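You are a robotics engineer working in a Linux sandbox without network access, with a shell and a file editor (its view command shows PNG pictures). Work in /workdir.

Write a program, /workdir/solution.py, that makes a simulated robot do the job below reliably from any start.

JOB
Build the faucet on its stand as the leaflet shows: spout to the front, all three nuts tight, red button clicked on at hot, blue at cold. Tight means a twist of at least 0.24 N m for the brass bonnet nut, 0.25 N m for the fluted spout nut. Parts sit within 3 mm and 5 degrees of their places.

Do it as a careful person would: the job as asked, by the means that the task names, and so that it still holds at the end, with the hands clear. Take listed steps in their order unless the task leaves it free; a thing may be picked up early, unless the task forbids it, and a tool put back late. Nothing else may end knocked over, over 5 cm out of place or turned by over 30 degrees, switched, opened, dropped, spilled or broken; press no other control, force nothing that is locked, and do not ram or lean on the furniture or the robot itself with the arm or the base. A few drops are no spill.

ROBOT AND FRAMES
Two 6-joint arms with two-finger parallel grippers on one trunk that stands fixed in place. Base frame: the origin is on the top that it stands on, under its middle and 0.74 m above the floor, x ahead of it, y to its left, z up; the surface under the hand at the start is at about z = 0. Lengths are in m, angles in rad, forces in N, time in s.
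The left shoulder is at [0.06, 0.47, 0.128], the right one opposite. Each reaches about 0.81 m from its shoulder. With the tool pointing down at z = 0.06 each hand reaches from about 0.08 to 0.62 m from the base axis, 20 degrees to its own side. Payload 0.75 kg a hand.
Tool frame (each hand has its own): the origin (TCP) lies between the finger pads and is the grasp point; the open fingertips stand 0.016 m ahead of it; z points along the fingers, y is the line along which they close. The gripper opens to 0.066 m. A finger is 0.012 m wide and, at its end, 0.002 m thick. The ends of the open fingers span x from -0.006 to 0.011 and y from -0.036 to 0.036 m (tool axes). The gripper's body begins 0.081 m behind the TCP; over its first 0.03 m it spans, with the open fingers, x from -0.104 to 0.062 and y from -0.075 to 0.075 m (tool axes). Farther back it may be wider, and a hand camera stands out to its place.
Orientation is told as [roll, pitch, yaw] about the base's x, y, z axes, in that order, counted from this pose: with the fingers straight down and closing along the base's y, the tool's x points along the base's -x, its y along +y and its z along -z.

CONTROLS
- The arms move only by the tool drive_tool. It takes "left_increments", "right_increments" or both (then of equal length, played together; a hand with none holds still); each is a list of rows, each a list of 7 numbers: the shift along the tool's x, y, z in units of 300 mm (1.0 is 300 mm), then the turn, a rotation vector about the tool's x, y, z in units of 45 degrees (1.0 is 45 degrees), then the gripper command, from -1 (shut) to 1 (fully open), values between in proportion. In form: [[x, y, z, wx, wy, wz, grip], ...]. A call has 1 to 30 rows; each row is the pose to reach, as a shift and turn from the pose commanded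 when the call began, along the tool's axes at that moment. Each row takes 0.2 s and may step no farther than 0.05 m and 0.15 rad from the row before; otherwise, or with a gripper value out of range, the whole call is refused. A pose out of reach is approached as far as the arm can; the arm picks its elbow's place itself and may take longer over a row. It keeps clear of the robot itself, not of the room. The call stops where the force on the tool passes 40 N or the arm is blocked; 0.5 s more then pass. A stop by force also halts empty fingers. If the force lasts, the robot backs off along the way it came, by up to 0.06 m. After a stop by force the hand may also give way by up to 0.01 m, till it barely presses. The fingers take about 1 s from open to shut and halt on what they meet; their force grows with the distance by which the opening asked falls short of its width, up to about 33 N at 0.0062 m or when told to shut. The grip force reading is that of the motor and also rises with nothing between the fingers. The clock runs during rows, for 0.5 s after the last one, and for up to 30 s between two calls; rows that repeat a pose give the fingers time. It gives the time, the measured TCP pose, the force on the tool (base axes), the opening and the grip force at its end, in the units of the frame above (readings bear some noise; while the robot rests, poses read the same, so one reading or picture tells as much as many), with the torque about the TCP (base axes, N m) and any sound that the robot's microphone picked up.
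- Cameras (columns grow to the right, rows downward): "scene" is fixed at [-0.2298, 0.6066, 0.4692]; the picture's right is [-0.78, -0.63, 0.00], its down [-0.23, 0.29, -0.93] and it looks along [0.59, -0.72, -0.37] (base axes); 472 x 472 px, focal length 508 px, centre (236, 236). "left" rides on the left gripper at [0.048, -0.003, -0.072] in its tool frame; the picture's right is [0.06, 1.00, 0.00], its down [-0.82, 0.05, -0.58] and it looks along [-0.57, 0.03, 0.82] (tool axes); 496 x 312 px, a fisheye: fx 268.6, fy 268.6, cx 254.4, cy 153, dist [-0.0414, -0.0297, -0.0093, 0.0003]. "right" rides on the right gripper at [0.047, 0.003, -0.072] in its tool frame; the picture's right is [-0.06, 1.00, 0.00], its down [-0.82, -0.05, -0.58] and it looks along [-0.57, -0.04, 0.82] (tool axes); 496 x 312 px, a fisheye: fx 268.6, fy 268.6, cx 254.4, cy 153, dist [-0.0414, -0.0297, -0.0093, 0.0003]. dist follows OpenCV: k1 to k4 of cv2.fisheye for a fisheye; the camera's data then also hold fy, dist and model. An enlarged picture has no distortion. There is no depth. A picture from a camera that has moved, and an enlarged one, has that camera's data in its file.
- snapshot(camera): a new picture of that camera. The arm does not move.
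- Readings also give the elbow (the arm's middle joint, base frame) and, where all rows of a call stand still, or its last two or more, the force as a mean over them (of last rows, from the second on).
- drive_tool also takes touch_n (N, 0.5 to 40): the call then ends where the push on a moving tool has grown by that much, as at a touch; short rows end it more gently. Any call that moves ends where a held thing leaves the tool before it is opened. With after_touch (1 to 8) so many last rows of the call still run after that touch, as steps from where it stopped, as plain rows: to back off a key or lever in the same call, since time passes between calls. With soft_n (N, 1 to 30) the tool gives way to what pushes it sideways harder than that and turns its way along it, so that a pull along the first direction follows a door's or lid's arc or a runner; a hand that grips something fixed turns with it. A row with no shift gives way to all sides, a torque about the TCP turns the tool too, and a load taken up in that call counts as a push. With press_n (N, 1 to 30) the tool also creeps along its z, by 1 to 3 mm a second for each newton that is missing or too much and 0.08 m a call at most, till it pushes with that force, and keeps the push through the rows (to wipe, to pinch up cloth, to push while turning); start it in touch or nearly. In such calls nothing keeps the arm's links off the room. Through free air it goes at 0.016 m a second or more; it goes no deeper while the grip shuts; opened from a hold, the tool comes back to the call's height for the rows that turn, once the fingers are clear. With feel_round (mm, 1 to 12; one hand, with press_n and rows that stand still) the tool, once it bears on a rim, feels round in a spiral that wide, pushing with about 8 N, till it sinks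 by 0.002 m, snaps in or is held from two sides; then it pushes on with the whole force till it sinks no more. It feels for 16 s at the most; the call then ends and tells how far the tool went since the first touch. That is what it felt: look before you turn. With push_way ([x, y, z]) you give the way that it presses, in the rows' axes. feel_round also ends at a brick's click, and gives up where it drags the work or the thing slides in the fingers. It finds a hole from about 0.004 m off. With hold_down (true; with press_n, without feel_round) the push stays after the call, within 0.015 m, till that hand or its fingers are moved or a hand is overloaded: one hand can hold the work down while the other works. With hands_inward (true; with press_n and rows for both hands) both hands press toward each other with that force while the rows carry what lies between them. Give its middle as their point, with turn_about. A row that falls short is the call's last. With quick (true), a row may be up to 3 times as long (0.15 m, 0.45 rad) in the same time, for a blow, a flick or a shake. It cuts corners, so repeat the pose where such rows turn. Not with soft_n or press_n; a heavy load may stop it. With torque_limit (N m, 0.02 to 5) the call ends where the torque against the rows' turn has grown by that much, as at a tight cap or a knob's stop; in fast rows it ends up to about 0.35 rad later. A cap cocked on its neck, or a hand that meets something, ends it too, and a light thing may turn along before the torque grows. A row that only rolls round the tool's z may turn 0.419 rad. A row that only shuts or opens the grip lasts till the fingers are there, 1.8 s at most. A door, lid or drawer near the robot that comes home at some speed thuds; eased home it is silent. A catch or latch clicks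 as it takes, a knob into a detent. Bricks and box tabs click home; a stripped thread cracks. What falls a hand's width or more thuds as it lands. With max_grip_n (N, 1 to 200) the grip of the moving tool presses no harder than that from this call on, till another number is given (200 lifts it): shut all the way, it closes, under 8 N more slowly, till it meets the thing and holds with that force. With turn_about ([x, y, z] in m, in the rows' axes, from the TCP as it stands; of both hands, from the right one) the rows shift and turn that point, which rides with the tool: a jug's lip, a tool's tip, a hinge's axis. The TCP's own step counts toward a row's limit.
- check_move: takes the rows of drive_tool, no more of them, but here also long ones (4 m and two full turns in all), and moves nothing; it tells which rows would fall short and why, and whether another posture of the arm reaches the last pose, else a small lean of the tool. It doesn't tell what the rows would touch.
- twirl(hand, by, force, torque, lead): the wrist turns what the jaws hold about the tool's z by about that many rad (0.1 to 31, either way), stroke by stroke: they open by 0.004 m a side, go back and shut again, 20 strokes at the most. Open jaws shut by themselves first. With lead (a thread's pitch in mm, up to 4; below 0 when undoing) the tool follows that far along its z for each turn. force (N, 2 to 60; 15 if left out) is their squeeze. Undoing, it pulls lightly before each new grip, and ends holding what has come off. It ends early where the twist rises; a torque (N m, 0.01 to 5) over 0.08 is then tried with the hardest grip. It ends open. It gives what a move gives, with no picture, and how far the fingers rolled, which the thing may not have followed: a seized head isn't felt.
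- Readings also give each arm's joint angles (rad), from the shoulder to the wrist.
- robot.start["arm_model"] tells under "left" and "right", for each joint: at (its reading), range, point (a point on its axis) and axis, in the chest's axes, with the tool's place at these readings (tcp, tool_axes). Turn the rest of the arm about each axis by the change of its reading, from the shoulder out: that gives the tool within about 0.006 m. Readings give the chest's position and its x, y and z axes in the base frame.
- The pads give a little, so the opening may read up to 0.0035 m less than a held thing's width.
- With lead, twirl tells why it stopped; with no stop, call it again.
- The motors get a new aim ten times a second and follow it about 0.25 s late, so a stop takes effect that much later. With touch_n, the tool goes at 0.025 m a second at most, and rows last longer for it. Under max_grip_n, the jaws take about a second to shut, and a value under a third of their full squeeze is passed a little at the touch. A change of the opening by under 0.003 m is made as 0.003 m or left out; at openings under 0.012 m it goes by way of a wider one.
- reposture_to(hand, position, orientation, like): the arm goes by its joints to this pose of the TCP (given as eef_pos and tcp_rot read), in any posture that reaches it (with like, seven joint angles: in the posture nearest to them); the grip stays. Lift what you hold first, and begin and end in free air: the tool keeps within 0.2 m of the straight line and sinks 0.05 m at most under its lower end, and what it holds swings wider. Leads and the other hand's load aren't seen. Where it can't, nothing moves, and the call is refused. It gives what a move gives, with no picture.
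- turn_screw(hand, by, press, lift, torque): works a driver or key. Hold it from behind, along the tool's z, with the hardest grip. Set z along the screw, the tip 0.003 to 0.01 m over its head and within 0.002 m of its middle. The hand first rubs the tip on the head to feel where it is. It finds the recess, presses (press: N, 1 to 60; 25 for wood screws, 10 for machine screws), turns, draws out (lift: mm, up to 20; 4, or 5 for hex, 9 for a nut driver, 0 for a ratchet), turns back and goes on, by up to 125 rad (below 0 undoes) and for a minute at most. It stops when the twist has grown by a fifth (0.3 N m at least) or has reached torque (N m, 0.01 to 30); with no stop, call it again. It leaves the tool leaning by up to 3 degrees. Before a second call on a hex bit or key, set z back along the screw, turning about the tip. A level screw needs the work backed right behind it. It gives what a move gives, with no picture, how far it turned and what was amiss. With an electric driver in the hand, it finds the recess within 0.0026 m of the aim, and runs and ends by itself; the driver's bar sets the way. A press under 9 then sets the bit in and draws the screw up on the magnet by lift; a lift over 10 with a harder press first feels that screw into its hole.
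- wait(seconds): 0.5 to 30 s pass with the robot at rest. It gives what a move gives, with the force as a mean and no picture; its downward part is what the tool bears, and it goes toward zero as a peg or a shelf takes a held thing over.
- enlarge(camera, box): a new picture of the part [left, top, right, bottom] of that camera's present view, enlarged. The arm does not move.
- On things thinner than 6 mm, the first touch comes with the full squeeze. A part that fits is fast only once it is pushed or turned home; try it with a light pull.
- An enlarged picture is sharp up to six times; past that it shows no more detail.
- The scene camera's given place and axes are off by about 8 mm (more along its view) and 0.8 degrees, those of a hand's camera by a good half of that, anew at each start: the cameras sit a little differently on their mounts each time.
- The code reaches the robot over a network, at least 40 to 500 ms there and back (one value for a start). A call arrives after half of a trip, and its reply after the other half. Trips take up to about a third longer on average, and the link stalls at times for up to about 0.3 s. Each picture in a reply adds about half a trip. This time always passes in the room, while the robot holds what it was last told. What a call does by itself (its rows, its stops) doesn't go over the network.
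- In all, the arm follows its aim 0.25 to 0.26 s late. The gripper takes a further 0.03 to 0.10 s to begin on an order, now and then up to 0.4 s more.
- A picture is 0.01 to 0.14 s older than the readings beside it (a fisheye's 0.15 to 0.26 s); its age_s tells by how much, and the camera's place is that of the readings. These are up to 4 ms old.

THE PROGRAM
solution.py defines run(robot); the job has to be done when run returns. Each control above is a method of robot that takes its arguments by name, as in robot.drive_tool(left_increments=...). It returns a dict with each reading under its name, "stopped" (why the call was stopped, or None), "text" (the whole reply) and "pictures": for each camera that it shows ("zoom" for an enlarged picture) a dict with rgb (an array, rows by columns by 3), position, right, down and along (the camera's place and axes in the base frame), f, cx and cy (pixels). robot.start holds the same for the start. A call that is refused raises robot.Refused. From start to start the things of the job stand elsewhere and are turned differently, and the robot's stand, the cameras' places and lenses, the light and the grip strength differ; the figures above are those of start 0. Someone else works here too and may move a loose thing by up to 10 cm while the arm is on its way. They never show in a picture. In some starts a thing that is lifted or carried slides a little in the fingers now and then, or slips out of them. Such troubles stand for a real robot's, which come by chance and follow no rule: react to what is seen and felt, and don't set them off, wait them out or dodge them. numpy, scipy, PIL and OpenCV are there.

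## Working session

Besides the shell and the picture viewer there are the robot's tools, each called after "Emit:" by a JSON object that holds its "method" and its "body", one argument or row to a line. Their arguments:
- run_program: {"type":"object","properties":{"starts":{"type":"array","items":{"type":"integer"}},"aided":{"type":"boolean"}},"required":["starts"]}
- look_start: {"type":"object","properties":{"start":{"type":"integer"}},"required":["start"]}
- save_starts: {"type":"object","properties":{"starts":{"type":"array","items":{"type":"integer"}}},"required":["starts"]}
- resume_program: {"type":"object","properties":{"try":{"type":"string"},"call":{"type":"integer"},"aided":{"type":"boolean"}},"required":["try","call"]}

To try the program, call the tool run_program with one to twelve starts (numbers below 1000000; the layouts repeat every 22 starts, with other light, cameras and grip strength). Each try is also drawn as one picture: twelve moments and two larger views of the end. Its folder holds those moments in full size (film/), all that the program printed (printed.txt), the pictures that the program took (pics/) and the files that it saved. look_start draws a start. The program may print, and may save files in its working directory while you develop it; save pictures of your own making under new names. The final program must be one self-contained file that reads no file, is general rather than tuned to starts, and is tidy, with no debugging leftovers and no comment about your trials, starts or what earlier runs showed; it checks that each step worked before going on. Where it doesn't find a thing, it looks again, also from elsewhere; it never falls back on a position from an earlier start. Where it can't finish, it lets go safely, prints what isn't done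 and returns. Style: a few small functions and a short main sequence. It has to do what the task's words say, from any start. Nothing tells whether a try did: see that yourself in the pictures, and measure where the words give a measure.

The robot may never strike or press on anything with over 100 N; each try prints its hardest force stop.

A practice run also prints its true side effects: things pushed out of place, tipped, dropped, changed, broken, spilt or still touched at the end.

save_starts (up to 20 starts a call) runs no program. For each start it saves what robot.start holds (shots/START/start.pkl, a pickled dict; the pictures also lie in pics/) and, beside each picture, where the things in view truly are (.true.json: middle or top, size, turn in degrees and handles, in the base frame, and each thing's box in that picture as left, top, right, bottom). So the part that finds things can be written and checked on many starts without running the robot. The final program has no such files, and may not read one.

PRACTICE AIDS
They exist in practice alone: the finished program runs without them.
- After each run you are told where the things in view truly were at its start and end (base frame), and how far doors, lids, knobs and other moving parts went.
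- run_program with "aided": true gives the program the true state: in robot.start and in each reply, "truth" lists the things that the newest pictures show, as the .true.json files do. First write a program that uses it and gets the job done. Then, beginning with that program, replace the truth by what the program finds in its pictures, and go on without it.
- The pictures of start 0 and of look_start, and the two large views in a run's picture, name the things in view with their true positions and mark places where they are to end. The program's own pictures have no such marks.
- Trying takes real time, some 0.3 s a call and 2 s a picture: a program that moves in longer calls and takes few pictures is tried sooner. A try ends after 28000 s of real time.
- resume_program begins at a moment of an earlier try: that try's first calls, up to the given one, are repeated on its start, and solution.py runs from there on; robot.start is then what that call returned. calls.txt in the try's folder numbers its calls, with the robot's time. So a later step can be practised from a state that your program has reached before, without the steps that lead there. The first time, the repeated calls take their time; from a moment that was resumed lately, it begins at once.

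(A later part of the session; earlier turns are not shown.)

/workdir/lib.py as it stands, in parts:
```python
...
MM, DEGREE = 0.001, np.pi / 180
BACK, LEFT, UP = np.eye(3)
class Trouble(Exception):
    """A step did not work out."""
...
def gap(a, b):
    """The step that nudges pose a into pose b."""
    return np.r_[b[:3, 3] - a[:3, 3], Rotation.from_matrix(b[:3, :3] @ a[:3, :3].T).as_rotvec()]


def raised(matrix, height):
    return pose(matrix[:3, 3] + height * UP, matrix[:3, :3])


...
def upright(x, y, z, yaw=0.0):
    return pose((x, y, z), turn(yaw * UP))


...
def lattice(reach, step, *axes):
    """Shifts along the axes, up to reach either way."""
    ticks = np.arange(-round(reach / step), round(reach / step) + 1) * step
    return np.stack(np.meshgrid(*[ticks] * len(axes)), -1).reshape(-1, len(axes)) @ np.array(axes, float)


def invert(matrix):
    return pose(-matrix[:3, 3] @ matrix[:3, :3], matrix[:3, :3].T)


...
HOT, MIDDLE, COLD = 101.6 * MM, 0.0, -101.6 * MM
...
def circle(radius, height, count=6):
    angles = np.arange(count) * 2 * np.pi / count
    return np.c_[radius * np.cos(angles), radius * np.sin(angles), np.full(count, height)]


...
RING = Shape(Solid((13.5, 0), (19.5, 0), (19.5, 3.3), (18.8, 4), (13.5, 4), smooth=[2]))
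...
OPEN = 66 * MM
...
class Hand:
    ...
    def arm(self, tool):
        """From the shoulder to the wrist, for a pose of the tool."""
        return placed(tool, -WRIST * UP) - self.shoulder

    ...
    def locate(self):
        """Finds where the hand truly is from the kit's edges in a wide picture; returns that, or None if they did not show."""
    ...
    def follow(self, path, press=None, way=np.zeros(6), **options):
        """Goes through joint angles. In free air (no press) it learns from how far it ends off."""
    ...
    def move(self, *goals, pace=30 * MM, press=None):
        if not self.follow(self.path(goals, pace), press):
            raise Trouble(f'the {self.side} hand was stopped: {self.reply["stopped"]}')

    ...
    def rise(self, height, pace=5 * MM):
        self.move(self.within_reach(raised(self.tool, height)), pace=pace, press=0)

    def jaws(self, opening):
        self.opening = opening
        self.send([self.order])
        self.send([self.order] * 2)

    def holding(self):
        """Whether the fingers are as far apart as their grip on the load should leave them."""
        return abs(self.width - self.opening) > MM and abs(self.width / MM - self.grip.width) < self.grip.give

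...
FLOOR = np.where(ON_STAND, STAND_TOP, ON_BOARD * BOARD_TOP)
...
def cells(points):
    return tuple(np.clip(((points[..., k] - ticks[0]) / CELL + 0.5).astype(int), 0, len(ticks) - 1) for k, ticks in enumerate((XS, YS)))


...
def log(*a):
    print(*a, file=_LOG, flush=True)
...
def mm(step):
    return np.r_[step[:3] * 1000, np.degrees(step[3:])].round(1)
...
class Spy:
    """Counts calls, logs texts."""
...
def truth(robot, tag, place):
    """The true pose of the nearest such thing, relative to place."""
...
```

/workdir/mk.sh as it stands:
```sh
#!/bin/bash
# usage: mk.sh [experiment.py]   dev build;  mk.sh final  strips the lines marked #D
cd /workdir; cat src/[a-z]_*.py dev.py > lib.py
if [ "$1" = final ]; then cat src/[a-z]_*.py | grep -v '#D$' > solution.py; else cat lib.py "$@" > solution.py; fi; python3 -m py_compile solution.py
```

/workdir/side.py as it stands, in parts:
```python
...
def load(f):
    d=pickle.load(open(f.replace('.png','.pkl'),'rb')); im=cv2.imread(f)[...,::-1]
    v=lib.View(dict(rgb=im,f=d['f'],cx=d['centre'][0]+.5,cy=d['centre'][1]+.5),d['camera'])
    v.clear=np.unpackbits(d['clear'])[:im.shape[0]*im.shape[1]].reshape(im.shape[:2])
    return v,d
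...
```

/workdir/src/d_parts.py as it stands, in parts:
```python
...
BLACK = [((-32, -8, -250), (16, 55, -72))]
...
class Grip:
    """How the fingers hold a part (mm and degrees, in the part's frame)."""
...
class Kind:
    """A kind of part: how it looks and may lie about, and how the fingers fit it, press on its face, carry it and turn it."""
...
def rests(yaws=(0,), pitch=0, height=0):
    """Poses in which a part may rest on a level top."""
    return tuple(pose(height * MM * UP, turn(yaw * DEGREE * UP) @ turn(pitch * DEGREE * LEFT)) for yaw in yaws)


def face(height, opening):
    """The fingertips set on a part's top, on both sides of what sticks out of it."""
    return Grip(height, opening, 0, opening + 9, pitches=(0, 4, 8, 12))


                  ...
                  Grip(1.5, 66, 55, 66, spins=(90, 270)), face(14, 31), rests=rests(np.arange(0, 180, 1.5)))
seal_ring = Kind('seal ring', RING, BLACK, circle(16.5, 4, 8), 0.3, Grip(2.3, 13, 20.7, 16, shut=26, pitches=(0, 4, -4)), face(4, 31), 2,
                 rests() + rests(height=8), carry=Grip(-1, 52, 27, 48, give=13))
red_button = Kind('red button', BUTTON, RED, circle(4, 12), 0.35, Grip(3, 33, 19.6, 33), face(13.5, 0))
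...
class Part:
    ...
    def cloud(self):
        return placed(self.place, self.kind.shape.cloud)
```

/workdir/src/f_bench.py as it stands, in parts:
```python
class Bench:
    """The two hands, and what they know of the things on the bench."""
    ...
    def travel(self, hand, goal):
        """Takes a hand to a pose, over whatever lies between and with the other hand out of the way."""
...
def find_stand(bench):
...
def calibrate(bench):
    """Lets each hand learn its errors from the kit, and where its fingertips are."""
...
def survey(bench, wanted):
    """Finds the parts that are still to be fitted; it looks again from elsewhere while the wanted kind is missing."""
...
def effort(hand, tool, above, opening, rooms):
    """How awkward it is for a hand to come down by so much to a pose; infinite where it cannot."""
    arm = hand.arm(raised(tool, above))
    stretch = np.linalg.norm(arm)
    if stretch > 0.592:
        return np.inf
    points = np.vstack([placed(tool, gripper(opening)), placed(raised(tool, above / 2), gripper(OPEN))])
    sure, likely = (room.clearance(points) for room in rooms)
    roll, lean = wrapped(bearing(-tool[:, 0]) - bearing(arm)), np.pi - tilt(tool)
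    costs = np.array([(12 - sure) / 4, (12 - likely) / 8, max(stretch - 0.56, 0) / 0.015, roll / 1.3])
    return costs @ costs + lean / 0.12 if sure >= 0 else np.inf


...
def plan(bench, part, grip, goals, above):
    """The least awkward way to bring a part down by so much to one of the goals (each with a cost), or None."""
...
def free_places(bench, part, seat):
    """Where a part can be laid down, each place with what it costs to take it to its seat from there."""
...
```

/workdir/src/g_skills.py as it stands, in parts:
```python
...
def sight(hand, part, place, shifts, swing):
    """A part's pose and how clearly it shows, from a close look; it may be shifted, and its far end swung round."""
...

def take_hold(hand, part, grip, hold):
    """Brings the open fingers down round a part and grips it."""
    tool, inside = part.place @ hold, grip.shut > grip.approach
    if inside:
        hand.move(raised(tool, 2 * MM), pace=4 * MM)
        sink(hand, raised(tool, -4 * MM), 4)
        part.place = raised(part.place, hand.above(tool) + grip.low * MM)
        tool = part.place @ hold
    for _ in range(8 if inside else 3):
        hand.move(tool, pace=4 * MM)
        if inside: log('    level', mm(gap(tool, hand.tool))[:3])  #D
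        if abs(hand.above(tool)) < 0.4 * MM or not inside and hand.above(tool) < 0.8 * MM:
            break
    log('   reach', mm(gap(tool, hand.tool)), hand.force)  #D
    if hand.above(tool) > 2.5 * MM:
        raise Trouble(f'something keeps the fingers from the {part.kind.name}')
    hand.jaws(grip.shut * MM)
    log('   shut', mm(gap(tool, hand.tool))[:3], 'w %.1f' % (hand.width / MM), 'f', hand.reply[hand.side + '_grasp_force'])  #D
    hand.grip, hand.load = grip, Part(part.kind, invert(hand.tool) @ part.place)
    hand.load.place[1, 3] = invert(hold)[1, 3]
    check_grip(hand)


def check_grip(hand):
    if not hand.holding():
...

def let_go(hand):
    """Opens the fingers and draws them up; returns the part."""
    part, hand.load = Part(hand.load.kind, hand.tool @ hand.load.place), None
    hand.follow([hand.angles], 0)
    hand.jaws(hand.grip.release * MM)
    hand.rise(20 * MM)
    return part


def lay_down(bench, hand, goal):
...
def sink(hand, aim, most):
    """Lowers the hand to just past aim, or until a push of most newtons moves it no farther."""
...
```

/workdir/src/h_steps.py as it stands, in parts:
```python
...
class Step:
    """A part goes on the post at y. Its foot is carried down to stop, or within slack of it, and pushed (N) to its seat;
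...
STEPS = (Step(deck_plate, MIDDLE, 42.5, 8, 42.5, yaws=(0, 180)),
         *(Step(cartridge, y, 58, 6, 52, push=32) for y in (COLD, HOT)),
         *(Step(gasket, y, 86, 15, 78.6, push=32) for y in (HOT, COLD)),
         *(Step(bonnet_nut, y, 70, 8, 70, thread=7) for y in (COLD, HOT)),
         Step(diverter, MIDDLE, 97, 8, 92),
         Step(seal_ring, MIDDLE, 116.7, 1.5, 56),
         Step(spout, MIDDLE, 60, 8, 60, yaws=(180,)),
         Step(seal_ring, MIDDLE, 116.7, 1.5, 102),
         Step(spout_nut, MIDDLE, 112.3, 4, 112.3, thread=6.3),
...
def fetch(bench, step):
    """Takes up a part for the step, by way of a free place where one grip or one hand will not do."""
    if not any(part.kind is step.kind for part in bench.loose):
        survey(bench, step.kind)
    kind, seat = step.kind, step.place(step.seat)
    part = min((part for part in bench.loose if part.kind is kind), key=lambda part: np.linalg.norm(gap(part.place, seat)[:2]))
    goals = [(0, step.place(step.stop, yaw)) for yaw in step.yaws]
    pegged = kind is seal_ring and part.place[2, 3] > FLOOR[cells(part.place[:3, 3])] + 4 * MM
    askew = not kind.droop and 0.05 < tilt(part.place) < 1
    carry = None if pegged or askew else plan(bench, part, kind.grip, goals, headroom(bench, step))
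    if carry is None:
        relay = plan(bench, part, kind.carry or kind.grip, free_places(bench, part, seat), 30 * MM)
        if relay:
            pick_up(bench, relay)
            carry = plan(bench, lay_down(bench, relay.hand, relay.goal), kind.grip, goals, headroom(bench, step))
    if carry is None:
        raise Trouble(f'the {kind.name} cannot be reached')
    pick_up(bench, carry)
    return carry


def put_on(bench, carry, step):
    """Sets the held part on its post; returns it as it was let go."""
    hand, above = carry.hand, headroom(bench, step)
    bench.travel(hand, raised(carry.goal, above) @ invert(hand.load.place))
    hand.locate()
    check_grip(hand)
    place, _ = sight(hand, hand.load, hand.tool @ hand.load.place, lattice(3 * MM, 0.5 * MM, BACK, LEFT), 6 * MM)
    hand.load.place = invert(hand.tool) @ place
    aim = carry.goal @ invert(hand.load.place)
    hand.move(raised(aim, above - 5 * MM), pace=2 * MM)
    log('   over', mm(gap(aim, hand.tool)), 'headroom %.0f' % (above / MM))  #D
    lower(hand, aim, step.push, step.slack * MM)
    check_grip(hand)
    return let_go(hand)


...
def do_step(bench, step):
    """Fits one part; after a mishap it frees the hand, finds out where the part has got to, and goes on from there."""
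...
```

```bash
cd /workdir && for d in runs/051*; do echo $d; grep -E 'swing|set spout|over ' $d/dev.log | sed 's/  */ /g; s/\[ /[/g' | cut -c1-130 | tail -7; done 2>/dev/null | head -90; sed 's/  */ /g; s/\[ /[/g' runs/055_start100/dev.log | grep -v locate | tail -22 | cut -c1-170
```

```text
runs/051_start1
 over [0.3 -0.1 79.9 -0.1 -0. -0.1] headroom 86
 over [1.7 -0.9 25.9 -0.6 -0.6 -0.2] headroom 31
 over [0.5 1.1 14.7 0.2 0.2 0. ] headroom 20
 over [-0.2 0.4 70.9 0. 0.2 0.3] headroom 77
 set spout k025 (0.0 -0.0 61.6 y-179 t1.8) moved [0. -0. 1.6 0.2 -1.8 0.9] c 0.46 TRUE d[-1. 1.4 -2.1] z50 y0 t4
runs/051_start10
 over [-0.5 -1.5 18.9 -0.6 0.2 0.1] headroom 25
 set spout k032 (0.0 -0.0 58.7 y174 t1.9) moved [0. -0. -1.3 1.2 1.5 -6.3] c 0.35 TRUE d[-3.3 0.4 0.4] z60 y-6 t0
 swing [0.6 5.8 0.2 1.2 0. -1.6] [6. 21.8 -3.5]
 swing [0.3 0.3 -0.2 1.2 -0. 0.7] [5.5 19.9 -4.9]
 swing [0. -0.6 0. 1. -0.1 0.7] [4.7 13.9 -7.5]
 swing [0. -1.2 -0.1 0.9 -0.2 0.4] [5.5 13.8 -8.4]
 set spout k033 (0.0 -0.0 59.5 y-180 t2.6) moved [0. -0. -0.5 1.9 1.8 0.1] c 0.38 TRUE d[-3.1 -0.2 -0.7] z60 y0 t0
runs/051_start11
 over [0.5 -0.8 69.8 -0.3 0. -0.3] headroom 77
 set spout k025 (0.0 -0.0 61.4 y-179 t1.7) moved [0. -0. 1.4 0.3 -1.7 0.8] c 0.48 TRUE d[-1. 0.7 -2.1] z50 y1 t4
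 swing [0.1 0. 0.1 -0.3 0.2 0.2] [-7.6 -11. -2.1]
 swing [0.2 0.3 0.1 -0. 0.1 -0. ] [8.3 12.7 0.4]
 swing [0.2 0.3 0.1 0. 0.1 -0. ] [8.4 13. -1.2]
 swing [0.2 0.2 -0. 0.1 -0. -0. ] [12.1 13.9 -1. ]
 set spout k026 (0.0 -0.0 61.6 y-179 t1.8) moved [0. -0. 1.6 0.5 -1.7 0.6] c 0.50 TRUE d[-1. 1.1 -2.2] z50 y0 t4
runs/051_start12
 over [0.9 -0. 26.1 -0.2 -0.2 -0.3] headroom 31
runs/051_start2
 over [0. -1.3 78.8 -0.2 -0. 0.2] headroom 86
 over [0.9 -0. 24.5 -0.2 -0. -0.2] headroom 31
runs/051_start3
 over [-0. 0.4 21.2 -0.3 -0.1 -0. ] headroom 25
 set spout k033 (-0.0 -0.0 56.7 y175 t1.5) moved [-0. -0. -3.3 -0.5 1.4 -5.4] c 0.34 TRUE d[-2.1 -0.4 2.7] z60 y-6 t0
 swing [0.5 5. 0.1 0.9 0.1 -1.7] [5.9 22. -1.6]
 swing [0.2 0.5 0.3 0.8 -0.2 0.4] [6.1 21.5 -2.6]
 swing [0.1 -0. 0.3 0.8 -0.2 0.4] [5.4 20.1 -4.4]
 swing [0.3 -0.4 0.5 0.8 -0.1 0.4] [3.6 17.3 -6.3]
 set spout k034 (0.0 -0.0 59.5 y179 t1.7) moved [0. -0. -0.5 1.6 0.6 -1.1] c 0.36 TRUE d[-2.3 0.1 0.9] z60 y-1 t0
runs/051_start4
 over [-0.1 -1.3 78.8 -0.5 0.1 0. ] headroom 86
 over [0.4 0.1 27.4 -0.1 -0.3 0. ] headroom 31
 over [0.1 0.4 15.5 0.1 -0.2 0.3] headroom 20
 over [0.5 0.4 71.2 0. 0.1 0.1] headroom 77
 set spout k025 (0.0 -0.0 61.6 y180 t1.7) moved [0. -0. 1.6 0.4 -1.7 -0.2] c 0.46 TRUE d[-1. 1.2 -2.3] z50 y-1 t4
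runs/051_start5
 over [0.7 -0.6 14.3 -0.5 0.1 0.1] headroom 25
 set spout k046 (0.0 0.0 60.4 y175 t0.8) moved [0. 0. 0.4 0. -0.8 -6. ] c 0.39 TRUE d[-1.8 -1.2 1.8] z60 y-6 t0
 swing [0.3 4.5 0. 1.1 -0.3 -1.2] [11.5 23.2 -0.5]
 swing [0.1 1.4 0.1 1. -0.4 0.2] [10.7 21.6 -2.8]
 swing [-0.2 0.1 -0.1 1.1 -0.5 0.4] [9.6 21.1 -3.1]
 swing [-0.2 -0.4 0.1 1.1 -0.4 0.4] [-2.8 -0.3 -8.2]
 set spout k047 (0.0 -0.0 59.6 y180 t0.5) moved [0. -0. -0.4 0.4 -0.2 -0.6] c 0.43 TRUE d[-1.8 -0.9 1.8] z60 y-1 t0
runs/051_start6
 over [0.2 -0.8 78.9 -0.3 0.1 0.1] headroom 86
 over [0.6 -0. 25.4 -0.3 -0.2 -0. ] headroom 31
 over [-0.7 0.2 16.1 -0. -0.1 0.2] headroom 20
 over [0.7 0.9 68.4 -0.5 0.3 -0.2] headroom 77
 set spout k040 (0.0 -0.0 61.6 y-180 t1.6) moved [0. -0. 1.6 0.2 -1.6 -0. ] c 0.45 TRUE d[-1. -0.5 -2.3] z50 y0 t4
runs/051_start7
 over [-0.5 0.2 16.6 -0.3 -0.1 0.1] headroom 25
 set spout k047 (-0.0 -0.0 58.9 y175 t1.0) moved [-0. -0. -1.1 -1. 0.1 -5.8] c 0.38 TRUE d[-2.4 -1.3 2.1] z60 y-6 t0
 swing [0.1 5.2 -0.1 1. -0.3 -0.7] [12.5 24.7 0.1]
 swing [-0.7 0.5 -0.4 0.9 -0.6 0.5] [12.9 24.6 -1.4]
 swing [-0.4 -0. 0. 0.8 -0.5 0.6] [-2.9 -2.2 -13.3]
 swing [-0.5 -0.4 -0. 0.7 -0.4 0.4] [2.2 7. -3.4]
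 set spout k048 (-0.0 -0.0 58.9 y180 t0.8) moved [-0. -0. -1.1 -0.8 -0. -0.6] c 0.39 TRUE d[-2. -1.8 2.3] z60 y-1 t0
runs/051_start8
 over [0.3 0.3 18.6 -0.5 -0.2 -0. ] headroom 25
 set spout k047 (0.0 -0.0 59.5 y175 t1.9) moved [0. -0. -0.5 1.5 1.1 -6.1] c 0.33 TRUE d[-2. 0.1 0.1] z60 y-6 t0
 swing [0.4 4.2 -0.1 0.9 0.2 -1.4] [5. 21.3 -2.5]
 swing [0.1 1. 0. 1.1 -0. 0.5] [4.8 21.4 -3.6]
 swing [0.3 0.2 -0. 1. -0.1 0.6] [6.6 20.9 -5.3]
 swing [0.2 -0. 0.1 1. -0.1 0.2] [4.7 19. -7.1]
 set spout k048 (0.0 -0.0 57.8 y179 t1.3) moved [0. -0. -2.2 0.3 1.3 -0.8] c 0.34 TRUE d[-2.8 -0.7 1.5] z60 y-1 t0
runs/051_start9
 over [0.2 -0.9 79.5 -0.5 0.2 0.2] headroom 86
 over [-0.3 -0.1 24.8 -0.3 -0.2 -0.1] headroom 31
 over [-1.1 0.2 10.8 -0.1 -0. 0. ] headroom 20sed: can't read runs/055_start100/dev.log: No such file or directory
```

```bash
cd /workdir && ls runs/051_start10 | grep -vE '^(k|o)[0-9]' ; sed 's/  */ /g; s/\[ /[/g' runs/051_start10/dev.log | grep -vE 'locate' | tail -32 | cut -c1-150; ls -d runs/055*
```

```text
calls.txt
cp00.pkl
cp07.pkl
cp08.pkl
cp09.pkl
cp10.pkl
cp11.pkl
cp12.pkl
dev.log
film
film.png
pics
printed.txt
raw.pkl
solution.py
trace.log
 plan spout nut right 3.2 (125.9 -186.0 36.0 h-0 l0) -> (1.0 1.6 136.3 h60 l0)
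 pre spout nut k030 (124.9 -185.4 12.0 y0 t0.0) moved [0.9 0.6 -0. -0. -0. 0. ] c 0.42 TRUE none
 reach [-0.1 0.1 -0.9 0.2 0. -0. ] [0.9 0.5 4.9]
 shut [-0.7 -0.5 -2.6] w 38.2 f 26.7
 lifted w 38.2
 held spout nut k031 (-0.7 -1.7 134.8 y60 t0.6) moved [-0.2 -0.5 -0. -0. 0. -0. ] c 0.31 TRUE none
 over [-0.5 -1.5 18.9 -0.6 0.2 0.1] headroom 25
 sink 4 13.7/-1 10.1/3 6.1/4 2.7/3 1.1/10 1.1/14 1.0/12 [-0.3 -0.5] [0.4 0. ]
 stroke (-0.7 0.3 133.8 h-60 l0) w 38.2 Mz 0.07 [-2. -6.4 3.5]
 stroke (-0.8 0.2 132.6 h-60 l1) w 38.2 Mz 0.10 [-2.3 -6.3 2.3]
 stroke (-0.6 -0.2 132.0 h-59 l0) w 38.2 Mz 0.09 [-2.1 -4.3 6.5]
 stroke (-0.6 -0.1 131.6 h-59 l0) w 38.2 Mz 0.12 [2.4 1.8 11.2]
 stroke (-0.9 0.0 130.8 h-58 l1) w 38.2 Mz 0.06 [-2.6 -5.9 2.2]
 stroke (-1.0 -0.2 132.1 h-57 l0) w 38.2 Mz 0.30 [2.6 -0.7 8.5]
 #484 drive_tool: stopped in row 3 (right hand): the torque grew by the amount asked; the commanded pose is now the measured one
 creep (-0.4 -0.2 132.8 h176 l0) lag 0.76 Mz 0.39 w 38.2
 creep (-0.7 -0.2 132.6 h173 l0) lag 0.75 Mz 0.39 w 38.3
 creep (-1.1 -0.3 132.4 h169 l0) lag 0.69 Mz 0.28 w 38.3
 creep (-1.1 -0.3 132.3 h166 l0) lag 0.55 Mz 0.23 w 38.2
 creep (-0.8 -0.3 132.2 h162 l0) lag 0.46 Mz 0.16 w 38.0
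 creep (-1.3 -0.1 132.2 h159 l0) lag 0.44 Mz 0.11 w 37.6
 creep (-1.2 -0.2 132.0 h157 l0) lag 0.55 Mz 0.18 w 37.3
 creep (-1.2 -0.1 132.0 h155 l0) lag 0.83 Mz 0.54 w 37.3
 set spout k032 (0.0 -0.0 58.7 y174 t1.9) moved [0. -0. -1.3 1.2 1.5 -6.3] c 0.35 TRUE d[-3.3 0.4 0.4] z60 y-6 t0
 reach [0.4 -0.4 -0.3 -0.1 -0.1 0. ] [0.6 2.6 4.4]
 shut [0.6 0.3 -1.5] w 15.3 f 26.6
 swing [0.6 5.8 0.2 1.2 0. -1.6] [6. 21.8 -3.5]
 swing [0.3 0.3 -0.2 1.2 -0. 0.7] [5.5 19.9 -4.9]
 swing [0. -0.6 0. 1. -0.1 0.7] [4.7 13.9 -7.5]
 swing [0. -1.2 -0.1 0.9 -0.2 0.4] [5.5 13.8 -8.4]
 set spout k033 (0.0 -0.0 59.5 y-180 t2.6) moved [0. -0. -0.5 1.9 1.8 0.1] c 0.38 TRUE d[-3.1 -0.2 -0.7] z60 y0 t0
== STEP 12 dome y=-102 call 518 t=924 08:13:19 cpu 37 rss 425
runs/055_start105
runs/055_start106
runs/055_start107
```

```bash
cd /workdir && cp -r src src_bak2 && python3 - <<'P'
import re
def sub(path, old, new):
    s = open(path).read(); assert s.count(old) == 1, (path, old, s.count(old)); open(path, 'w').write(s.replace(old, new))
sub('src/d_parts.py', """seal_ring = Kind('seal ring', RING, BLACK, circle(16.5, 4, 8), 0.3, Grip(2.3, 13, 20.7, 16, shut=26, pitches=(0, 4, -4)), face(4, 31), 2,
                 rests() + rests(height=8), carry=Grip(-1, 52, 27, 48, give=13))""",
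"""seal_ring = Kind('seal ring', RING, BLACK, circle(16.5, 4, 8), 0.3, Grip(-3, 52, 39, 50, shut=38.8, spins=tuple(range(0, 360, 30))),
                 face(4, 31), 2, rests() + rests(height=8))""")
sub('src/f_bench.py', "    if stretch > 0.592:\n", "    if stretch > 0.592 or np.hypot(*arm[:2]) < 0.17:\n")
s = open('src/g_skills.py').read()
a, b = s.index('def take_hold'), s.index('def let_go')
s = s[:a] + '''def see_load(hand):
    """Looks how the part sits in the fingers; tells whether it shows there."""
    place, clarity = sight(hand, hand.load, hand.tool @ hand.load.place, lattice(3 * MM, 0.5 * MM, BACK, LEFT), 6 * MM)
    hand.load.place = invert(hand.tool) @ place
    return clarity > 0.6


def in_fingers(hand):
    """Whether the load is still held: a firm grip tells by its width, a light one only by sight."""
    return see_load(hand) if hand.grip.shut else hand.holding()


def check_grip(hand):
    if not in_fingers(hand):
        raise Trouble(f'the {hand.load.kind.name} is not in the fingers')


def take_hold(hand, part, grip, hold):
    """Brings the open fingers down round a part and grips it; beside a thin part they first feel for the floor."""
    tool = part.place @ hold
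    for _ in range(4):
        hand.move(tool, pace=4 * MM)
        if hand.above(tool) < 0.8 * MM and np.linalg.norm(gap(tool, hand.tool)[:2]) < (0.5 if grip.shut else 1.5) * MM:
            break
    if part.cloud()[:, 2].max() < FLOOR[cells(part.place[:3, 3])] + 5 * MM:
        sink(hand, tool, 4)
        hand.follow([hand.angles], 0)
    log('   reach', mm(gap(tool, hand.tool)), hand.force)  #D
    if hand.above(tool) > 2.5 * MM:
        raise Trouble(f'something keeps the fingers from the {part.kind.name}')
    hand.jaws(grip.shut * MM)
    log('   shut', mm(gap(tool, hand.tool))[:3], 'w %.1f' % (hand.width / MM), 'f', hand.reply[hand.side + '_grasp_force'])  #D
    hand.grip, hand.load = grip, Part(part.kind, invert(hand.tool) @ part.place)
    hand.load.place[1, 3] = invert(hold)[1, 3]
    if not grip.shut:
        check_grip(hand)


def lift(bench, hand, part, grip, hold):
    """Looks at a part closely, grips and raises it; tells whether it came along."""
    hand.opening, hand.load, tool = OPEN, None, part.place @ hold
    above = min(part.cloud()[:, 2].max() - tool[2, 3] + 30 * MM, 55 * MM)
    bench.travel(hand, raised(tool, above))
    hand.locate()
    part.place, clarity = sight(hand, part, part.place, lattice(6 * MM, 0.5 * MM, BACK, LEFT), 6 * MM)
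    if clarity < 0.6:
        raise Trouble(f'the {part.kind.name} is not where it was')
    hand.jaws(grip.approach * MM)
    hand.move(raised(part.place @ hold, above - 8 * MM), pace=3 * MM)
    take_hold(hand, part, grip, hold)
    hand.rise(15 * MM, pace=MM)
    log('   lifted w %.1f' % (hand.width / MM))  #D
    hand.rise(25 * MM)
    return in_fingers(hand)


def pick_up(bench, carry):
    """Takes a part up. A soft ring keeps round only under the lightest touch: it is tried from three sides, then more closely."""
    part = carry.part
    for attempt in range(6 if carry.grip.shut else 1):
        if lift(bench, carry.hand, part, replace(carry.grip, shut=carry.grip.shut - 0.8 * (attempt > 2)), carry.hold):
            return bench.loose.remove(part)
        part.place = part.place @ upright(0, 0, 0, 10 * DEGREE)
    raise Trouble(f'the {part.kind.name} does not come along')


''' + s[b:]
open('src/g_skills.py', 'w').write(s)
sub('src/h_steps.py', "Step(seal_ring, MIDDLE, 116.7, 1.5, 56)", "Step(seal_ring, MIDDLE, 112, 4, 56)")
sub('src/h_steps.py', "Step(seal_ring, MIDDLE, 116.7, 1.5, 102)", "Step(seal_ring, MIDDLE, 112, 4, 102)")
sub('src/h_steps.py', """    pegged = kind is seal_ring and part.place[2, 3] > FLOOR[cells(part.place[:3, 3])] + 4 * MM
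""", "")
sub('src/h_steps.py', "None if pegged or askew", "None if askew")
sub('src/h_steps.py', """    check_grip(hand)
    place, _ = sight(hand, hand.load, hand.tool @ hand.load.place, lattice(3 * MM, 0.5 * MM, BACK, LEFT), 6 * MM)
    hand.load.place = invert(hand.tool) @ place
""", """    check_grip(hand)
    see_load(hand)
""")
sub('src/h_steps.py', """    check_grip(hand)
    return let_go(hand)""", """    return let_go(hand)""")
P
cat > x6.py <<'P'

def true_of(robot, name, near):
    things = robot.truth['things'] if isinstance(robot.truth, dict) else robot.truth
    c = [t for t in things if name in t['name']]
    if not c: return None
    t = min(c, key=lambda t: np.linalg.norm(np.array(t['centre']) - [robot.x0, -0.08, 0] - near))
    return ((np.array(t['centre']) - [robot.x0, -0.08, 0] - near) * 1000).round(1), 'yaw', t['yaw'], 'tilt', t['tilt']

def run(robot):
    k = int(os.getcwd().split('start')[-1])
    robot = Spy(robot); bench = Bench(robot); find_stand(bench); calibrate(bench)
    robot.x0 = 0.289 if bench.hands[0].kit[0, 3] < 0.34 else 0.389
    survey(bench, seal_ring)
    steps = [replace(STEPS[8], seat=42.5), replace(STEPS[8], seat=46.5)]
    try:
        log('== direct'); do_step(bench, steps[0])
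        log('== relay')
        part = next(p for p in bench.loose if p.kind is seal_ring)
        relay = plan(bench, part, seal_ring.grip, free_places(bench, part, steps[1].place(50)), 30 * MM)
        pick_up(bench, relay); part = lay_down(bench, relay.hand, relay.goal)
        part.place = part.place @ upright(0, 0, 0, k * 7 * DEGREE)
        log('== flat'); do_step(bench, steps[1])
    except Trouble as t:
        log('GAVE UP', t)
P
./mk.sh x6.py
```

```text
(no output)
```

Emit:
{"method": "run_program", "body": {
  "starts": [24,25,26,27,28,29,30,31],
  "aided": true
}}

```text
start 24: the program crashed; ended at 238 s after 114 calls; force stops 0; side effects: none; picture: runs/056_start24/film.png
truly, at the start (base frame, m): chrome deck plate middle [0.509, -0.08, 0.019], turned -90.0 degrees; valve cartridge middle [0.346, 0.115, 0.047], turned -90.0 degrees; fiber gasket middle [0.346, 0.172, 0.022], turned -90.0 degrees; chrome dome middle [0.416, 0.128, 0.031], turned -90.0 degrees; cross handle middle [0.277, 0.137, 0.01], turned 45.0 degrees; spout seal ring middle [0.54, -0.325, 0.022], turned -90.0 degrees; valve cartridge middle [0.346, -0.275, 0.047], turned -90.0 degrees; fiber gasket middle [0.346, -0.332, 0.022], turned -90.0 degrees; chrome dome middle [0.416, -0.288, 0.031], turned -90.0 degrees; cross handle middle [0.435, -0.404, 0.022], turned 153.0 degrees; spout seal ring middle [0.54, -0.395, 0.022], turned -90.0 degrees; swing spout middle [0.539, 0.169, 0.045], turned -180.0 degrees; spray diverter middle [0.581, -0.4, 0.018], turned 70.0 degrees; brass bonnet nut middle [0.348, 0.242, 0.023], turned 44.0 degrees; red index button middle [0.482, 0.185, 0.019], turned -90.0 degrees; brass bonnet nut middle [0.352, -0.395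, 0.023], turned -90.0 degrees
truly, at the end (base frame, m): chrome deck plate middle [0.509, -0.08, 0.019], turned -90.0 degrees; valve cartridge middle [0.346, 0.115, 0.047], turned -90.0 degrees; fiber gasket middle [0.346, 0.172, 0.022], turned -90.0 degrees; chrome dome middle [0.416, 0.128, 0.031], turned -90.0 degrees; cross handle middle [0.277, 0.137, 0.01], turned 45.0 degrees; spout seal ring middle [0.39, -0.08, 0.044], turned -134.0 degrees; valve cartridge middle [0.346, -0.275, 0.047], turned -90.0 degrees; fiber gasket middle [0.346, -0.332, 0.022], turned -90.0 degrees; chrome dome middle [0.416, -0.288, 0.031], turned -90.0 degrees; cross handle middle [0.435, -0.404, 0.022], turned 153.0 degrees; spout seal ring middle [0.54, -0.395, 0.022], turned -90.0 degrees; swing spout middle [0.539, 0.169, 0.045], turned -180.0 degrees; spray diverter middle [0.581, -0.4, 0.018], turned 70.0 degrees; brass bonnet nut middle [0.348, 0.242, 0.023], turned 44.0 degrees; red index button middle [0.482, 0.185, 0.019], turned -90.0 degrees; brass bonnet nut middle [0.352, -0.395, 0.023], turned -90.0 degrees
Traceback (most recent call last):
  File "solution.py", line 1619, in run
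    pick_up(bench, relay); part = lay_down(bench, relay.hand, relay.goal)
    ~~~~~~~^^^^^^^^^^^^^^
  File "solution.py", line 1194, in pick_up
    part = carry.part
           ^^^^^^^^^^
AttributeError: 'NoneType' object has no attribute 'part'

start 25: the program ran to its end; ended at 381 s after 245 calls; force stops 0; side effects: none; picture: runs/056_start25/film.png
truly, at the start (base frame, m): chrome deck plate middle [0.409, -0.08, 0.019], turned -90.0 degrees; valve cartridge middle [0.246, 0.115, 0.047], turned -90.0 degrees; fiber gasket middle [0.246, 0.172, 0.022], turned -90.0 degrees; chrome dome middle [0.316, 0.128, 0.031], turned -90.0 degrees; cross handle middle [0.174, 0.233, 0.011], turned -105.0 degrees; spout seal ring middle [0.44, -0.325, 0.022], turned -90.0 degrees; valve cartridge middle [0.246, -0.275, 0.047], turned -90.0 degrees; fiber gasket middle [0.246, -0.332, 0.022], turned -90.0 degrees; chrome dome middle [0.316, -0.288, 0.031], turned -90.0 degrees; cross handle middle [0.329, -0.378, 0.022], turned -90.0 degrees; spout seal ring middle [0.44, -0.395, 0.022], turned -90.0 degrees; swing spout middle [0.439, 0.169, 0.045], turned -180.0 degrees; spray diverter middle [0.386, -0.437, 0.018], turned -50.0 degrees; brass bonnet nut middle [0.252, 0.235, 0.023], turned -90.0 degrees; red index button middle [0.382, 0.185, 0.019], turned -90.0 degrees; brass bonnet nut middle [0.252, -0.395, 0.023], turned -90.0 degrees
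truly, at the end (base frame, m): chrome deck plate middle [0.409, -0.08, 0.019], turned -90.0 degrees; valve cartridge middle [0.246, 0.115, 0.047], turned -90.0 degrees; fiber gasket middle [0.246, 0.172, 0.022], turned -90.0 degrees; chrome dome middle [0.316, 0.128, 0.031], turned -90.0 degrees; cross handle middle [0.174, 0.233, 0.011], turned -105.0 degrees; spout seal ring middle [0.289, -0.08, 0.116], turned -106.0 degrees; valve cartridge middle [0.246, -0.275, 0.047], turned -90.0 degrees; fiber gasket middle [0.246, -0.332, 0.022], turned -90.0 degrees; chrome dome middle [0.316, -0.288, 0.031], turned -90.0 degrees; cross handle middle [0.329, -0.378, 0.022], turned -90.0 degrees; spout seal ring middle [0.44, -0.395, 0.022], turned -90.0 degrees; swing spout middle [0.439, 0.169, 0.045], turned -180.0 degrees; spray diverter middle [0.386, -0.437, 0.018], turned -50.0 degrees; brass bonnet nut middle [0.252, 0.235, 0.023], turned -90.0 degrees; red index button middle [0.382, 0.185, 0.019], turned -90.0 degrees; brass bonnet nut middle [0.252, -0.395, 0.023], turned -90.0 degrees
the seal ring does not go home; trying again
the seal ring does not go home; trying again
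the seal ring does not go home; trying again
the seal ring does not go home; trying again
the seal ring does not go home; trying again
the seal ring does not go home; trying again
the seal ring does not go home; trying again

start 26: the program crashed; ended at 213 s after 115 calls; force stops 0; side effects: none; picture: runs/056_start26/film.png
truly, at the start (base frame, m): chrome deck plate middle [0.509, -0.08, 0.019], turned -90.0 degrees; valve cartridge middle [0.346, 0.115, 0.047], turned -90.0 degrees; fiber gasket middle [0.346, 0.172, 0.022], turned -90.0 degrees; chrome dome middle [0.416, 0.128, 0.031], turned -90.0 degrees; cross handle middle [0.419, 0.291, 0.012], turned -7.0 degrees; spout seal ring middle [0.54, -0.325, 0.022], turned -90.0 degrees; valve cartridge middle [0.346, -0.275, 0.047], turned -90.0 degrees; fiber gasket middle [0.346, -0.332, 0.022], turned -90.0 degrees; chrome dome middle [0.416, -0.288, 0.031], turned -90.0 degrees; cross handle middle [0.429, -0.378, 0.022], turned -90.0 degrees; spout seal ring middle [0.54, -0.395, 0.022], turned -90.0 degrees; swing spout middle [0.539, 0.169, 0.045], turned -180.0 degrees; spray diverter middle [0.463, -0.319, 0.03], turned -89.0 degrees; brass bonnet nut middle [0.352, 0.235, 0.023], turned -90.0 degrees; red index button middle [0.482, 0.185, 0.019], turned -90.0 degrees; brass bonnet nut middle [0.352, -0.395, 0.023], turned -90.0 degrees
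truly, at the end (base frame, m): chrome deck plate middle [0.509, -0.08, 0.019], turned -90.0 degrees; valve cartridge middle [0.346, 0.115, 0.047], turned -90.0 degrees; fiber gasket middle [0.346, 0.172, 0.022], turned -90.0 degrees; chrome dome middle [0.416, 0.128, 0.031], turned -90.0 degrees; cross handle middle [0.419, 0.291, 0.012], turned -7.0 degrees; spout seal ring middle [0.389, -0.08, 0.044], turned -137.0 degrees; valve cartridge middle [0.346, -0.275, 0.047], turned -90.0 degrees; fiber gasket middle [0.346, -0.332, 0.022], turned -90.0 degrees; chrome dome middle [0.416, -0.288, 0.031], turned -90.0 degrees; cross handle middle [0.429, -0.378, 0.022], turned -90.0 degrees; spout seal ring middle [0.54, -0.395, 0.022], turned -90.0 degrees; swing spout middle [0.539, 0.169, 0.045], turned -180.0 degrees; spray diverter middle [0.463, -0.319, 0.03], turned -89.0 degrees; brass bonnet nut middle [0.352, 0.235, 0.023], turned -90.0 degrees; red index button middle [0.482, 0.185, 0.019], turned -90.0 degrees; brass bonnet nut middle [0.352, -0.395, 0.023], turned -90.0 degrees
Traceback (most recent call last):
  File "solution.py", line 1619, in run
    pick_up(bench, relay); part = lay_down(bench, relay.hand, relay.goal)
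    ~~~~~~~^^^^^^^^^^^^^^
  File "solution.py", line 1194, in pick_up
    part = carry.part
           ^^^^^^^^^^
AttributeError: 'NoneType' object has no attribute 'part'

start 27: the program crashed; ended at 219 s after 115 calls; force stops 0; side effects: none; picture: runs/056_start27/film.png
truly, at the start (base frame, m): chrome deck plate middle [0.509, -0.08, 0.019], turned -90.0 degrees; valve cartridge middle [0.346, 0.115, 0.047], turned -90.0 degrees; fiber gasket middle [0.346, 0.172, 0.022], turned -90.0 degrees; chrome dome middle [0.406, 0.139, 0.031], turned 38.0 degrees; cross handle middle [0.429, 0.218, 0.022], turned -90.0 degrees; spout seal ring middle [0.54, -0.325, 0.022], turned -90.0 degrees; valve cartridge middle [0.346, -0.275, 0.047], turned -90.0 degrees; fiber gasket middle [0.346, -0.332, 0.022], turned -90.0 degrees; chrome dome middle [0.411, -0.298, 0.031], turned 34.0 degrees; cross handle middle [0.429, -0.378, 0.022], turned -90.0 degrees; spout seal ring middle [0.54, -0.395, 0.022], turned -90.0 degrees; swing spout middle [0.539, 0.169, 0.045], turned -180.0 degrees; spray diverter middle [0.577, -0.443, 0.018], turned 10.0 degrees; brass bonnet nut middle [0.352, 0.235, 0.023], turned -90.0 degrees; red index button middle [0.482, 0.185, 0.019], turned -90.0 degrees; brass bonnet nut middle [0.347, -0.411, 0.023], turned 60.0 degrees
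truly, at the end (base frame, m): chrome deck plate middle [0.509, -0.08, 0.019], turned -90.0 degrees; valve cartridge middle [0.346, 0.115, 0.047], turned -90.0 degrees; fiber gasket middle [0.346, 0.172, 0.022], turned -90.0 degrees; chrome dome middle [0.406, 0.139, 0.031], turned 38.0 degrees; cross handle middle [0.429, 0.218, 0.022], turned -90.0 degrees; spout seal ring middle [0.39, -0.08, 0.044], turned -135.0 degrees; valve cartridge middle [0.346, -0.275, 0.047], turned -90.0 degrees; fiber gasket middle [0.346, -0.332, 0.022], turned -90.0 degrees; chrome dome middle [0.411, -0.298, 0.031], turned 34.0 degrees; cross handle middle [0.429, -0.378, 0.022], turned -90.0 degrees; spout seal ring middle [0.54, -0.395, 0.022], turned -90.0 degrees; swing spout middle [0.539, 0.169, 0.045], turned -180.0 degrees; spray diverter middle [0.577, -0.443, 0.018], turned 10.0 degrees; brass bonnet nut middle [0.352, 0.235, 0.023], turned -90.0 degrees; red index button middle [0.482, 0.185, 0.019], turned -90.0 degrees; brass bonnet nut middle [0.347, -0.411, 0.023], turned 60.0 degrees
Traceback (most recent call last):
  File "solution.py", line 1619, in run
    pick_up(bench, relay); part = lay_down(bench, relay.hand, relay.goal)
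    ~~~~~~~^^^^^^^^^^^^^^
  File "solution.py", line 1194, in pick_up
    part = carry.part
           ^^^^^^^^^^
AttributeError: 'NoneType' object has no attribute 'part'

start 28: the program crashed; ended at 238 s after 121 calls; force stops 0; side effects: none; picture: runs/056_start28/film.png
truly, at the start (base frame, m): chrome deck plate middle [0.409, -0.08, 0.019], turned -90.0 degrees; valve cartridge middle [0.246, 0.115, 0.047], turned -90.0 degrees; fiber gasket middle [0.246, 0.172, 0.022], turned -90.0 degrees; chrome dome middle [0.316, 0.128, 0.031], turned -90.0 degrees; cross handle middle [0.329, 0.218, 0.022], turned -90.0 degrees; spout seal ring middle [0.44, -0.325, 0.022], turned -90.0 degrees; valve cartridge middle [0.246, -0.275, 0.047], turned -90.0 degrees; fiber gasket middle [0.246, -0.332, 0.022], turned -90.0 degrees; chrome dome middle [0.316, -0.288, 0.031], turned -90.0 degrees; cross handle middle [0.347, -0.41, 0.022], turned -90.0 degrees; spout seal ring middle [0.44, -0.395, 0.022], turned -90.0 degrees; swing spout middle [0.439, 0.169, 0.045], turned -180.0 degrees; spray diverter middle [0.384, -0.33, 0.03], turned -90.0 degrees; brass bonnet nut middle [0.252, 0.235, 0.023], turned -90.0 degrees; red index button middle [0.391, 0.202, 0.019], turned 42.0 degrees; brass bonnet nut middle [0.252, -0.395, 0.023], turned -90.0 degrees
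truly, at the end (base frame, m): chrome deck plate middle [0.409, -0.08, 0.019], turned -90.0 degrees; valve cartridge middle [0.246, 0.115, 0.047], turned -90.0 degrees; fiber gasket middle [0.246, 0.172, 0.022], turned -90.0 degrees; chrome dome middle [0.316, 0.128, 0.031], turned -90.0 degrees; cross handle middle [0.329, 0.218, 0.022], turned -90.0 degrees; spout seal ring middle [0.289, -0.08, 0.044], turned -30.0 degrees; valve cartridge middle [0.246, -0.275, 0.047], turned -90.0 degrees; fiber gasket middle [0.246, -0.332, 0.022], turned -90.0 degrees; chrome dome middle [0.294, -0.356, 0.031], turned -88.0 degrees; cross handle middle [0.347, -0.41, 0.022], turned -90.0 degrees; spout seal ring middle [0.44, -0.395, 0.022], turned -90.0 degrees; swing spout middle [0.439, 0.169, 0.045], turned -180.0 degrees; spray diverter middle [0.384, -0.33, 0.03], turned -90.0 degrees; brass bonnet nut middle [0.252, 0.235, 0.023], turned -90.0 degrees; red index button middle [0.391, 0.202, 0.019], turned 41.0 degrees; brass bonnet nut middle [0.252, -0.395, 0.023], turned -90.0 degrees
Traceback (most recent call last):
  File "solution.py", line 1619, in run
    pick_up(bench, relay); part = lay_down(bench, relay.hand, relay.goal)
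    ~~~~~~~^^^^^^^^^^^^^^
  File "solution.py", line 1194, in pick_up
    part = carry.part
           ^^^^^^^^^^
AttributeError: 'NoneType' object has no attribute 'part'

start 29: the program crashed; ended at 373 s after 217 calls; force stops 0; side effects: none; picture: runs/056_start29/film.png
truly, at the start (base frame, m): chrome deck plate middle [0.509, -0.08, 0.019], turned -90.0 degrees; valve cartridge middle [0.484, 0.09, 0.047], turned -52.0 degrees; fiber gasket middle [0.346, 0.172, 0.022], turned -90.0 degrees; chrome dome middle [0.416, 0.128, 0.031], turned -90.0 degrees; cross handle middle [0.428, 0.307, 0.01], turned 134.0 degrees; spout seal ring middle [0.54, -0.325, 0.022], turned -90.0 degrees; valve cartridge middle [0.373, -0.277, 0.047], turned -64.0 degrees; fiber gasket middle [0.346, -0.332, 0.022], turned -90.0 degrees; chrome dome middle [0.434, -0.295, 0.031], turned -87.0 degrees; cross handle middle [0.455, -0.395, 0.022], turned 127.0 degrees; spout seal ring middle [0.54, -0.395, 0.022], turned -90.0 degrees; swing spout middle [0.539, 0.169, 0.045], turned -180.0 degrees; spray diverter middle [0.582, -0.397, 0.018], turned 16.0 degrees; brass bonnet nut middle [0.371, 0.221, 0.023], turned -134.0 degrees; red index button middle [0.482, 0.185, 0.019], turned -90.0 degrees; brass bonnet nut middle [0.352, -0.395, 0.023], turned -90.0 degrees
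truly, at the end (base frame, m): chrome deck plate middle [0.509, -0.08, 0.019], turned -90.0 degrees; valve cartridge middle [0.484, 0.09, 0.047], turned -52.0 degrees; fiber gasket middle [0.346, 0.172, 0.022], turned -90.0 degrees; chrome dome middle [0.416, 0.128, 0.031], turned -90.0 degrees; cross handle middle [0.428, 0.307, 0.01], turned 134.0 degrees; spout seal ring middle [0.358, -0.053, 0.044], turned 150.0 degrees; valve cartridge middle [0.373, -0.277, 0.047], turned -64.0 degrees; fiber gasket middle [0.346, -0.332, 0.022], turned -90.0 degrees; chrome dome middle [0.434, -0.295, 0.031], turned -87.0 degrees; cross handle middle [0.455, -0.395, 0.022], turned 127.0 degrees; spout seal ring middle [0.54, -0.395, 0.022], turned -90.0 degrees; swing spout middle [0.539, 0.169, 0.045], turned -180.0 degrees; spray diverter middle [0.582, -0.397, 0.018], turned 16.0 degrees; brass bonnet nut middle [0.371, 0.221, 0.023], turned -134.0 degrees; red index button middle [0.482, 0.185, 0.019], turned -90.0 degrees; brass bonnet nut middle [0.352, -0.395, 0.023], turned -90.0 degrees
the seal ring does not go home; trying again
the seal ring does not go home; trying again
Traceback (most recent call last):
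  File "solution.py", line 1619, in run
    pick_up(bench, relay); part = lay_down(bench, relay.hand, relay.goal)
    ~~~~~~~^^^^^^^^^^^^^^
  File "solution.py", line 1194, in pick_up
    part = carry.part
           ^^^^^^^^^^
AttributeError: 'NoneType' object has no attribute 'part'

start 30: the program crashed; ended at 241 s after 128 calls; force stops 0; side effects: none; picture: runs/056_start30/film.png
truly, at the start (base frame, m): chrome deck plate middle [0.409, -0.08, 0.019], turned -90.0 degrees; valve cartridge middle [0.246, 0.115, 0.047], turned -90.0 degrees; fiber gasket middle [0.246, 0.172, 0.022], turned -90.0 degrees; chrome dome middle [0.316, 0.128, 0.031], turned -90.0 degrees; cross handle middle [0.329, 0.218, 0.022], turned -90.0 degrees; spout seal ring middle [0.44, -0.325, 0.022], turned -90.0 degrees; valve cartridge middle [0.246, -0.275, 0.047], turned -90.0 degrees; fiber gasket middle [0.246, -0.332, 0.022], turned -90.0 degrees; chrome dome middle [0.316, -0.288, 0.031], turned -90.0 degrees; cross handle middle [0.36, -0.419, 0.022], turned 83.0 degrees; spout seal ring middle [0.44, -0.395, 0.022], turned -90.0 degrees; swing spout middle [0.439, 0.169, 0.045], turned -180.0 degrees; spray diverter middle [0.332, -0.344, 0.03], turned -135.0 degrees; brass bonnet nut middle [0.252, 0.235, 0.023], turned -90.0 degrees; red index button middle [0.382, 0.185, 0.019], turned -90.0 degrees; brass bonnet nut middle [0.252, -0.395, 0.023], turned -90.0 degrees
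truly, at the end (base frame, m): chrome deck plate middle [0.409, -0.08, 0.019], turned -90.0 degrees; valve cartridge middle [0.246, 0.115, 0.047], turned -90.0 degrees; fiber gasket middle [0.246, 0.172, 0.022], turned -90.0 degrees; chrome dome middle [0.316, 0.128, 0.031], turned -90.0 degrees; cross handle middle [0.329, 0.218, 0.022], turned -90.0 degrees; spout seal ring middle [0.29, -0.081, 0.044], turned -120.0 degrees; valve cartridge middle [0.246, -0.275, 0.047], turned -90.0 degrees; fiber gasket middle [0.246, -0.332, 0.022], turned -90.0 degrees; chrome dome middle [0.316, -0.288, 0.031], turned -90.0 degrees; cross handle middle [0.36, -0.419, 0.022], turned 83.0 degrees; spout seal ring middle [0.44, -0.395, 0.022], turned -90.0 degrees; swing spout middle [0.439, 0.169, 0.045], turned -180.0 degrees; spray diverter middle [0.332, -0.344, 0.03], turned -135.0 degrees; brass bonnet nut middle [0.252, 0.235, 0.023], turned -90.0 degrees; red index button middle [0.382, 0.185, 0.019], turned -90.0 degrees; brass bonnet nut middle [0.252, -0.395, 0.023], turned -90.0 degrees
Traceback (most recent call last):
  File "solution.py", line 1619, in run
    pick_up(bench, relay); part = lay_down(bench, relay.hand, relay.goal)
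    ~~~~~~~^^^^^^^^^^^^^^
  File "solution.py", line 1194, in pick_up
    part = carry.part
           ^^^^^^^^^^
AttributeError: 'NoneType' object has no attribute 'part'

start 31: the program crashed; ended at 244 s after 138 calls; force stops 0; side effects: none; picture: runs/056_start31/film.png
truly, at the start (base frame, m): chrome deck plate middle [0.509, -0.08, 0.019], turned -90.0 degrees; valve cartridge middle [0.346, 0.115, 0.047], turned -90.0 degrees; fiber gasket middle [0.346, 0.172, 0.022], turned -90.0 degrees; chrome dome middle [0.416, 0.128, 0.031], turned -90.0 degrees; cross handle middle [0.429, 0.218, 0.022], turned -90.0 degrees; spout seal ring middle [0.54, -0.325, 0.022], turned -90.0 degrees; valve cartridge middle [0.346, -0.275, 0.047], turned -90.0 degrees; fiber gasket middle [0.346, -0.332, 0.022], turned -90.0 degrees; chrome dome middle [0.416, -0.288, 0.031], turned -90.0 degrees; cross handle middle [0.444, -0.387, 0.022], turned -170.0 degrees; spout seal ring middle [0.54, -0.395, 0.022], turned -90.0 degrees; swing spout middle [0.539, 0.169, 0.045], turned -180.0 degrees; spray diverter middle [0.484, -0.33, 0.03], turned -90.0 degrees; brass bonnet nut middle [0.352, 0.235, 0.023], turned -90.0 degrees; red index button middle [0.482, 0.185, 0.019], turned -90.0 degrees; brass bonnet nut middle [0.352, -0.395, 0.023], turned -90.0 degrees
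truly, at the end (base frame, m): chrome deck plate middle [0.509, -0.08, 0.019], turned -90.0 degrees; valve cartridge middle [0.346, 0.115, 0.047], turned -90.0 degrees; fiber gasket middle [0.346, 0.172, 0.022], turned -90.0 degrees; chrome dome middle [0.416, 0.128, 0.031], turned -90.0 degrees; cross handle middle [0.429, 0.218, 0.022], turned -90.0 degrees; spout seal ring middle [0.388, -0.081, 0.044], turned -46.0 degrees; valve cartridge middle [0.346, -0.275, 0.047], turned -90.0 degrees; fiber gasket middle [0.346, -0.332, 0.022], turned -90.0 degrees; chrome dome middle [0.416, -0.288, 0.031], turned -90.0 degrees; cross handle middle [0.444, -0.387, 0.022], turned -170.0 degrees; spout seal ring middle [0.54, -0.395, 0.022], turned -90.0 degrees; swing spout middle [0.539, 0.169, 0.045], turned -180.0 degrees; spray diverter middle [0.484, -0.33, 0.03], turned -90.0 degrees; brass bonnet nut middle [0.352, 0.235, 0.023], turned -90.0 degrees; red index button middle [0.482, 0.185, 0.019], turned -90.0 degrees; brass bonnet nut middle [0.352, -0.395, 0.023], turned -90.0 degrees
Traceback (most recent call last):
  File "solution.py", line 1619, in run
    pick_up(bench, relay); part = lay_down(bench, relay.hand, relay.goal)
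    ~~~~~~~^^^^^^^^^^^^^^
  File "solution.py", line 1194, in pick_up
    part = carry.part
           ^^^^^^^^^^
AttributeError: 'NoneType' object has no attribute 'part'
```

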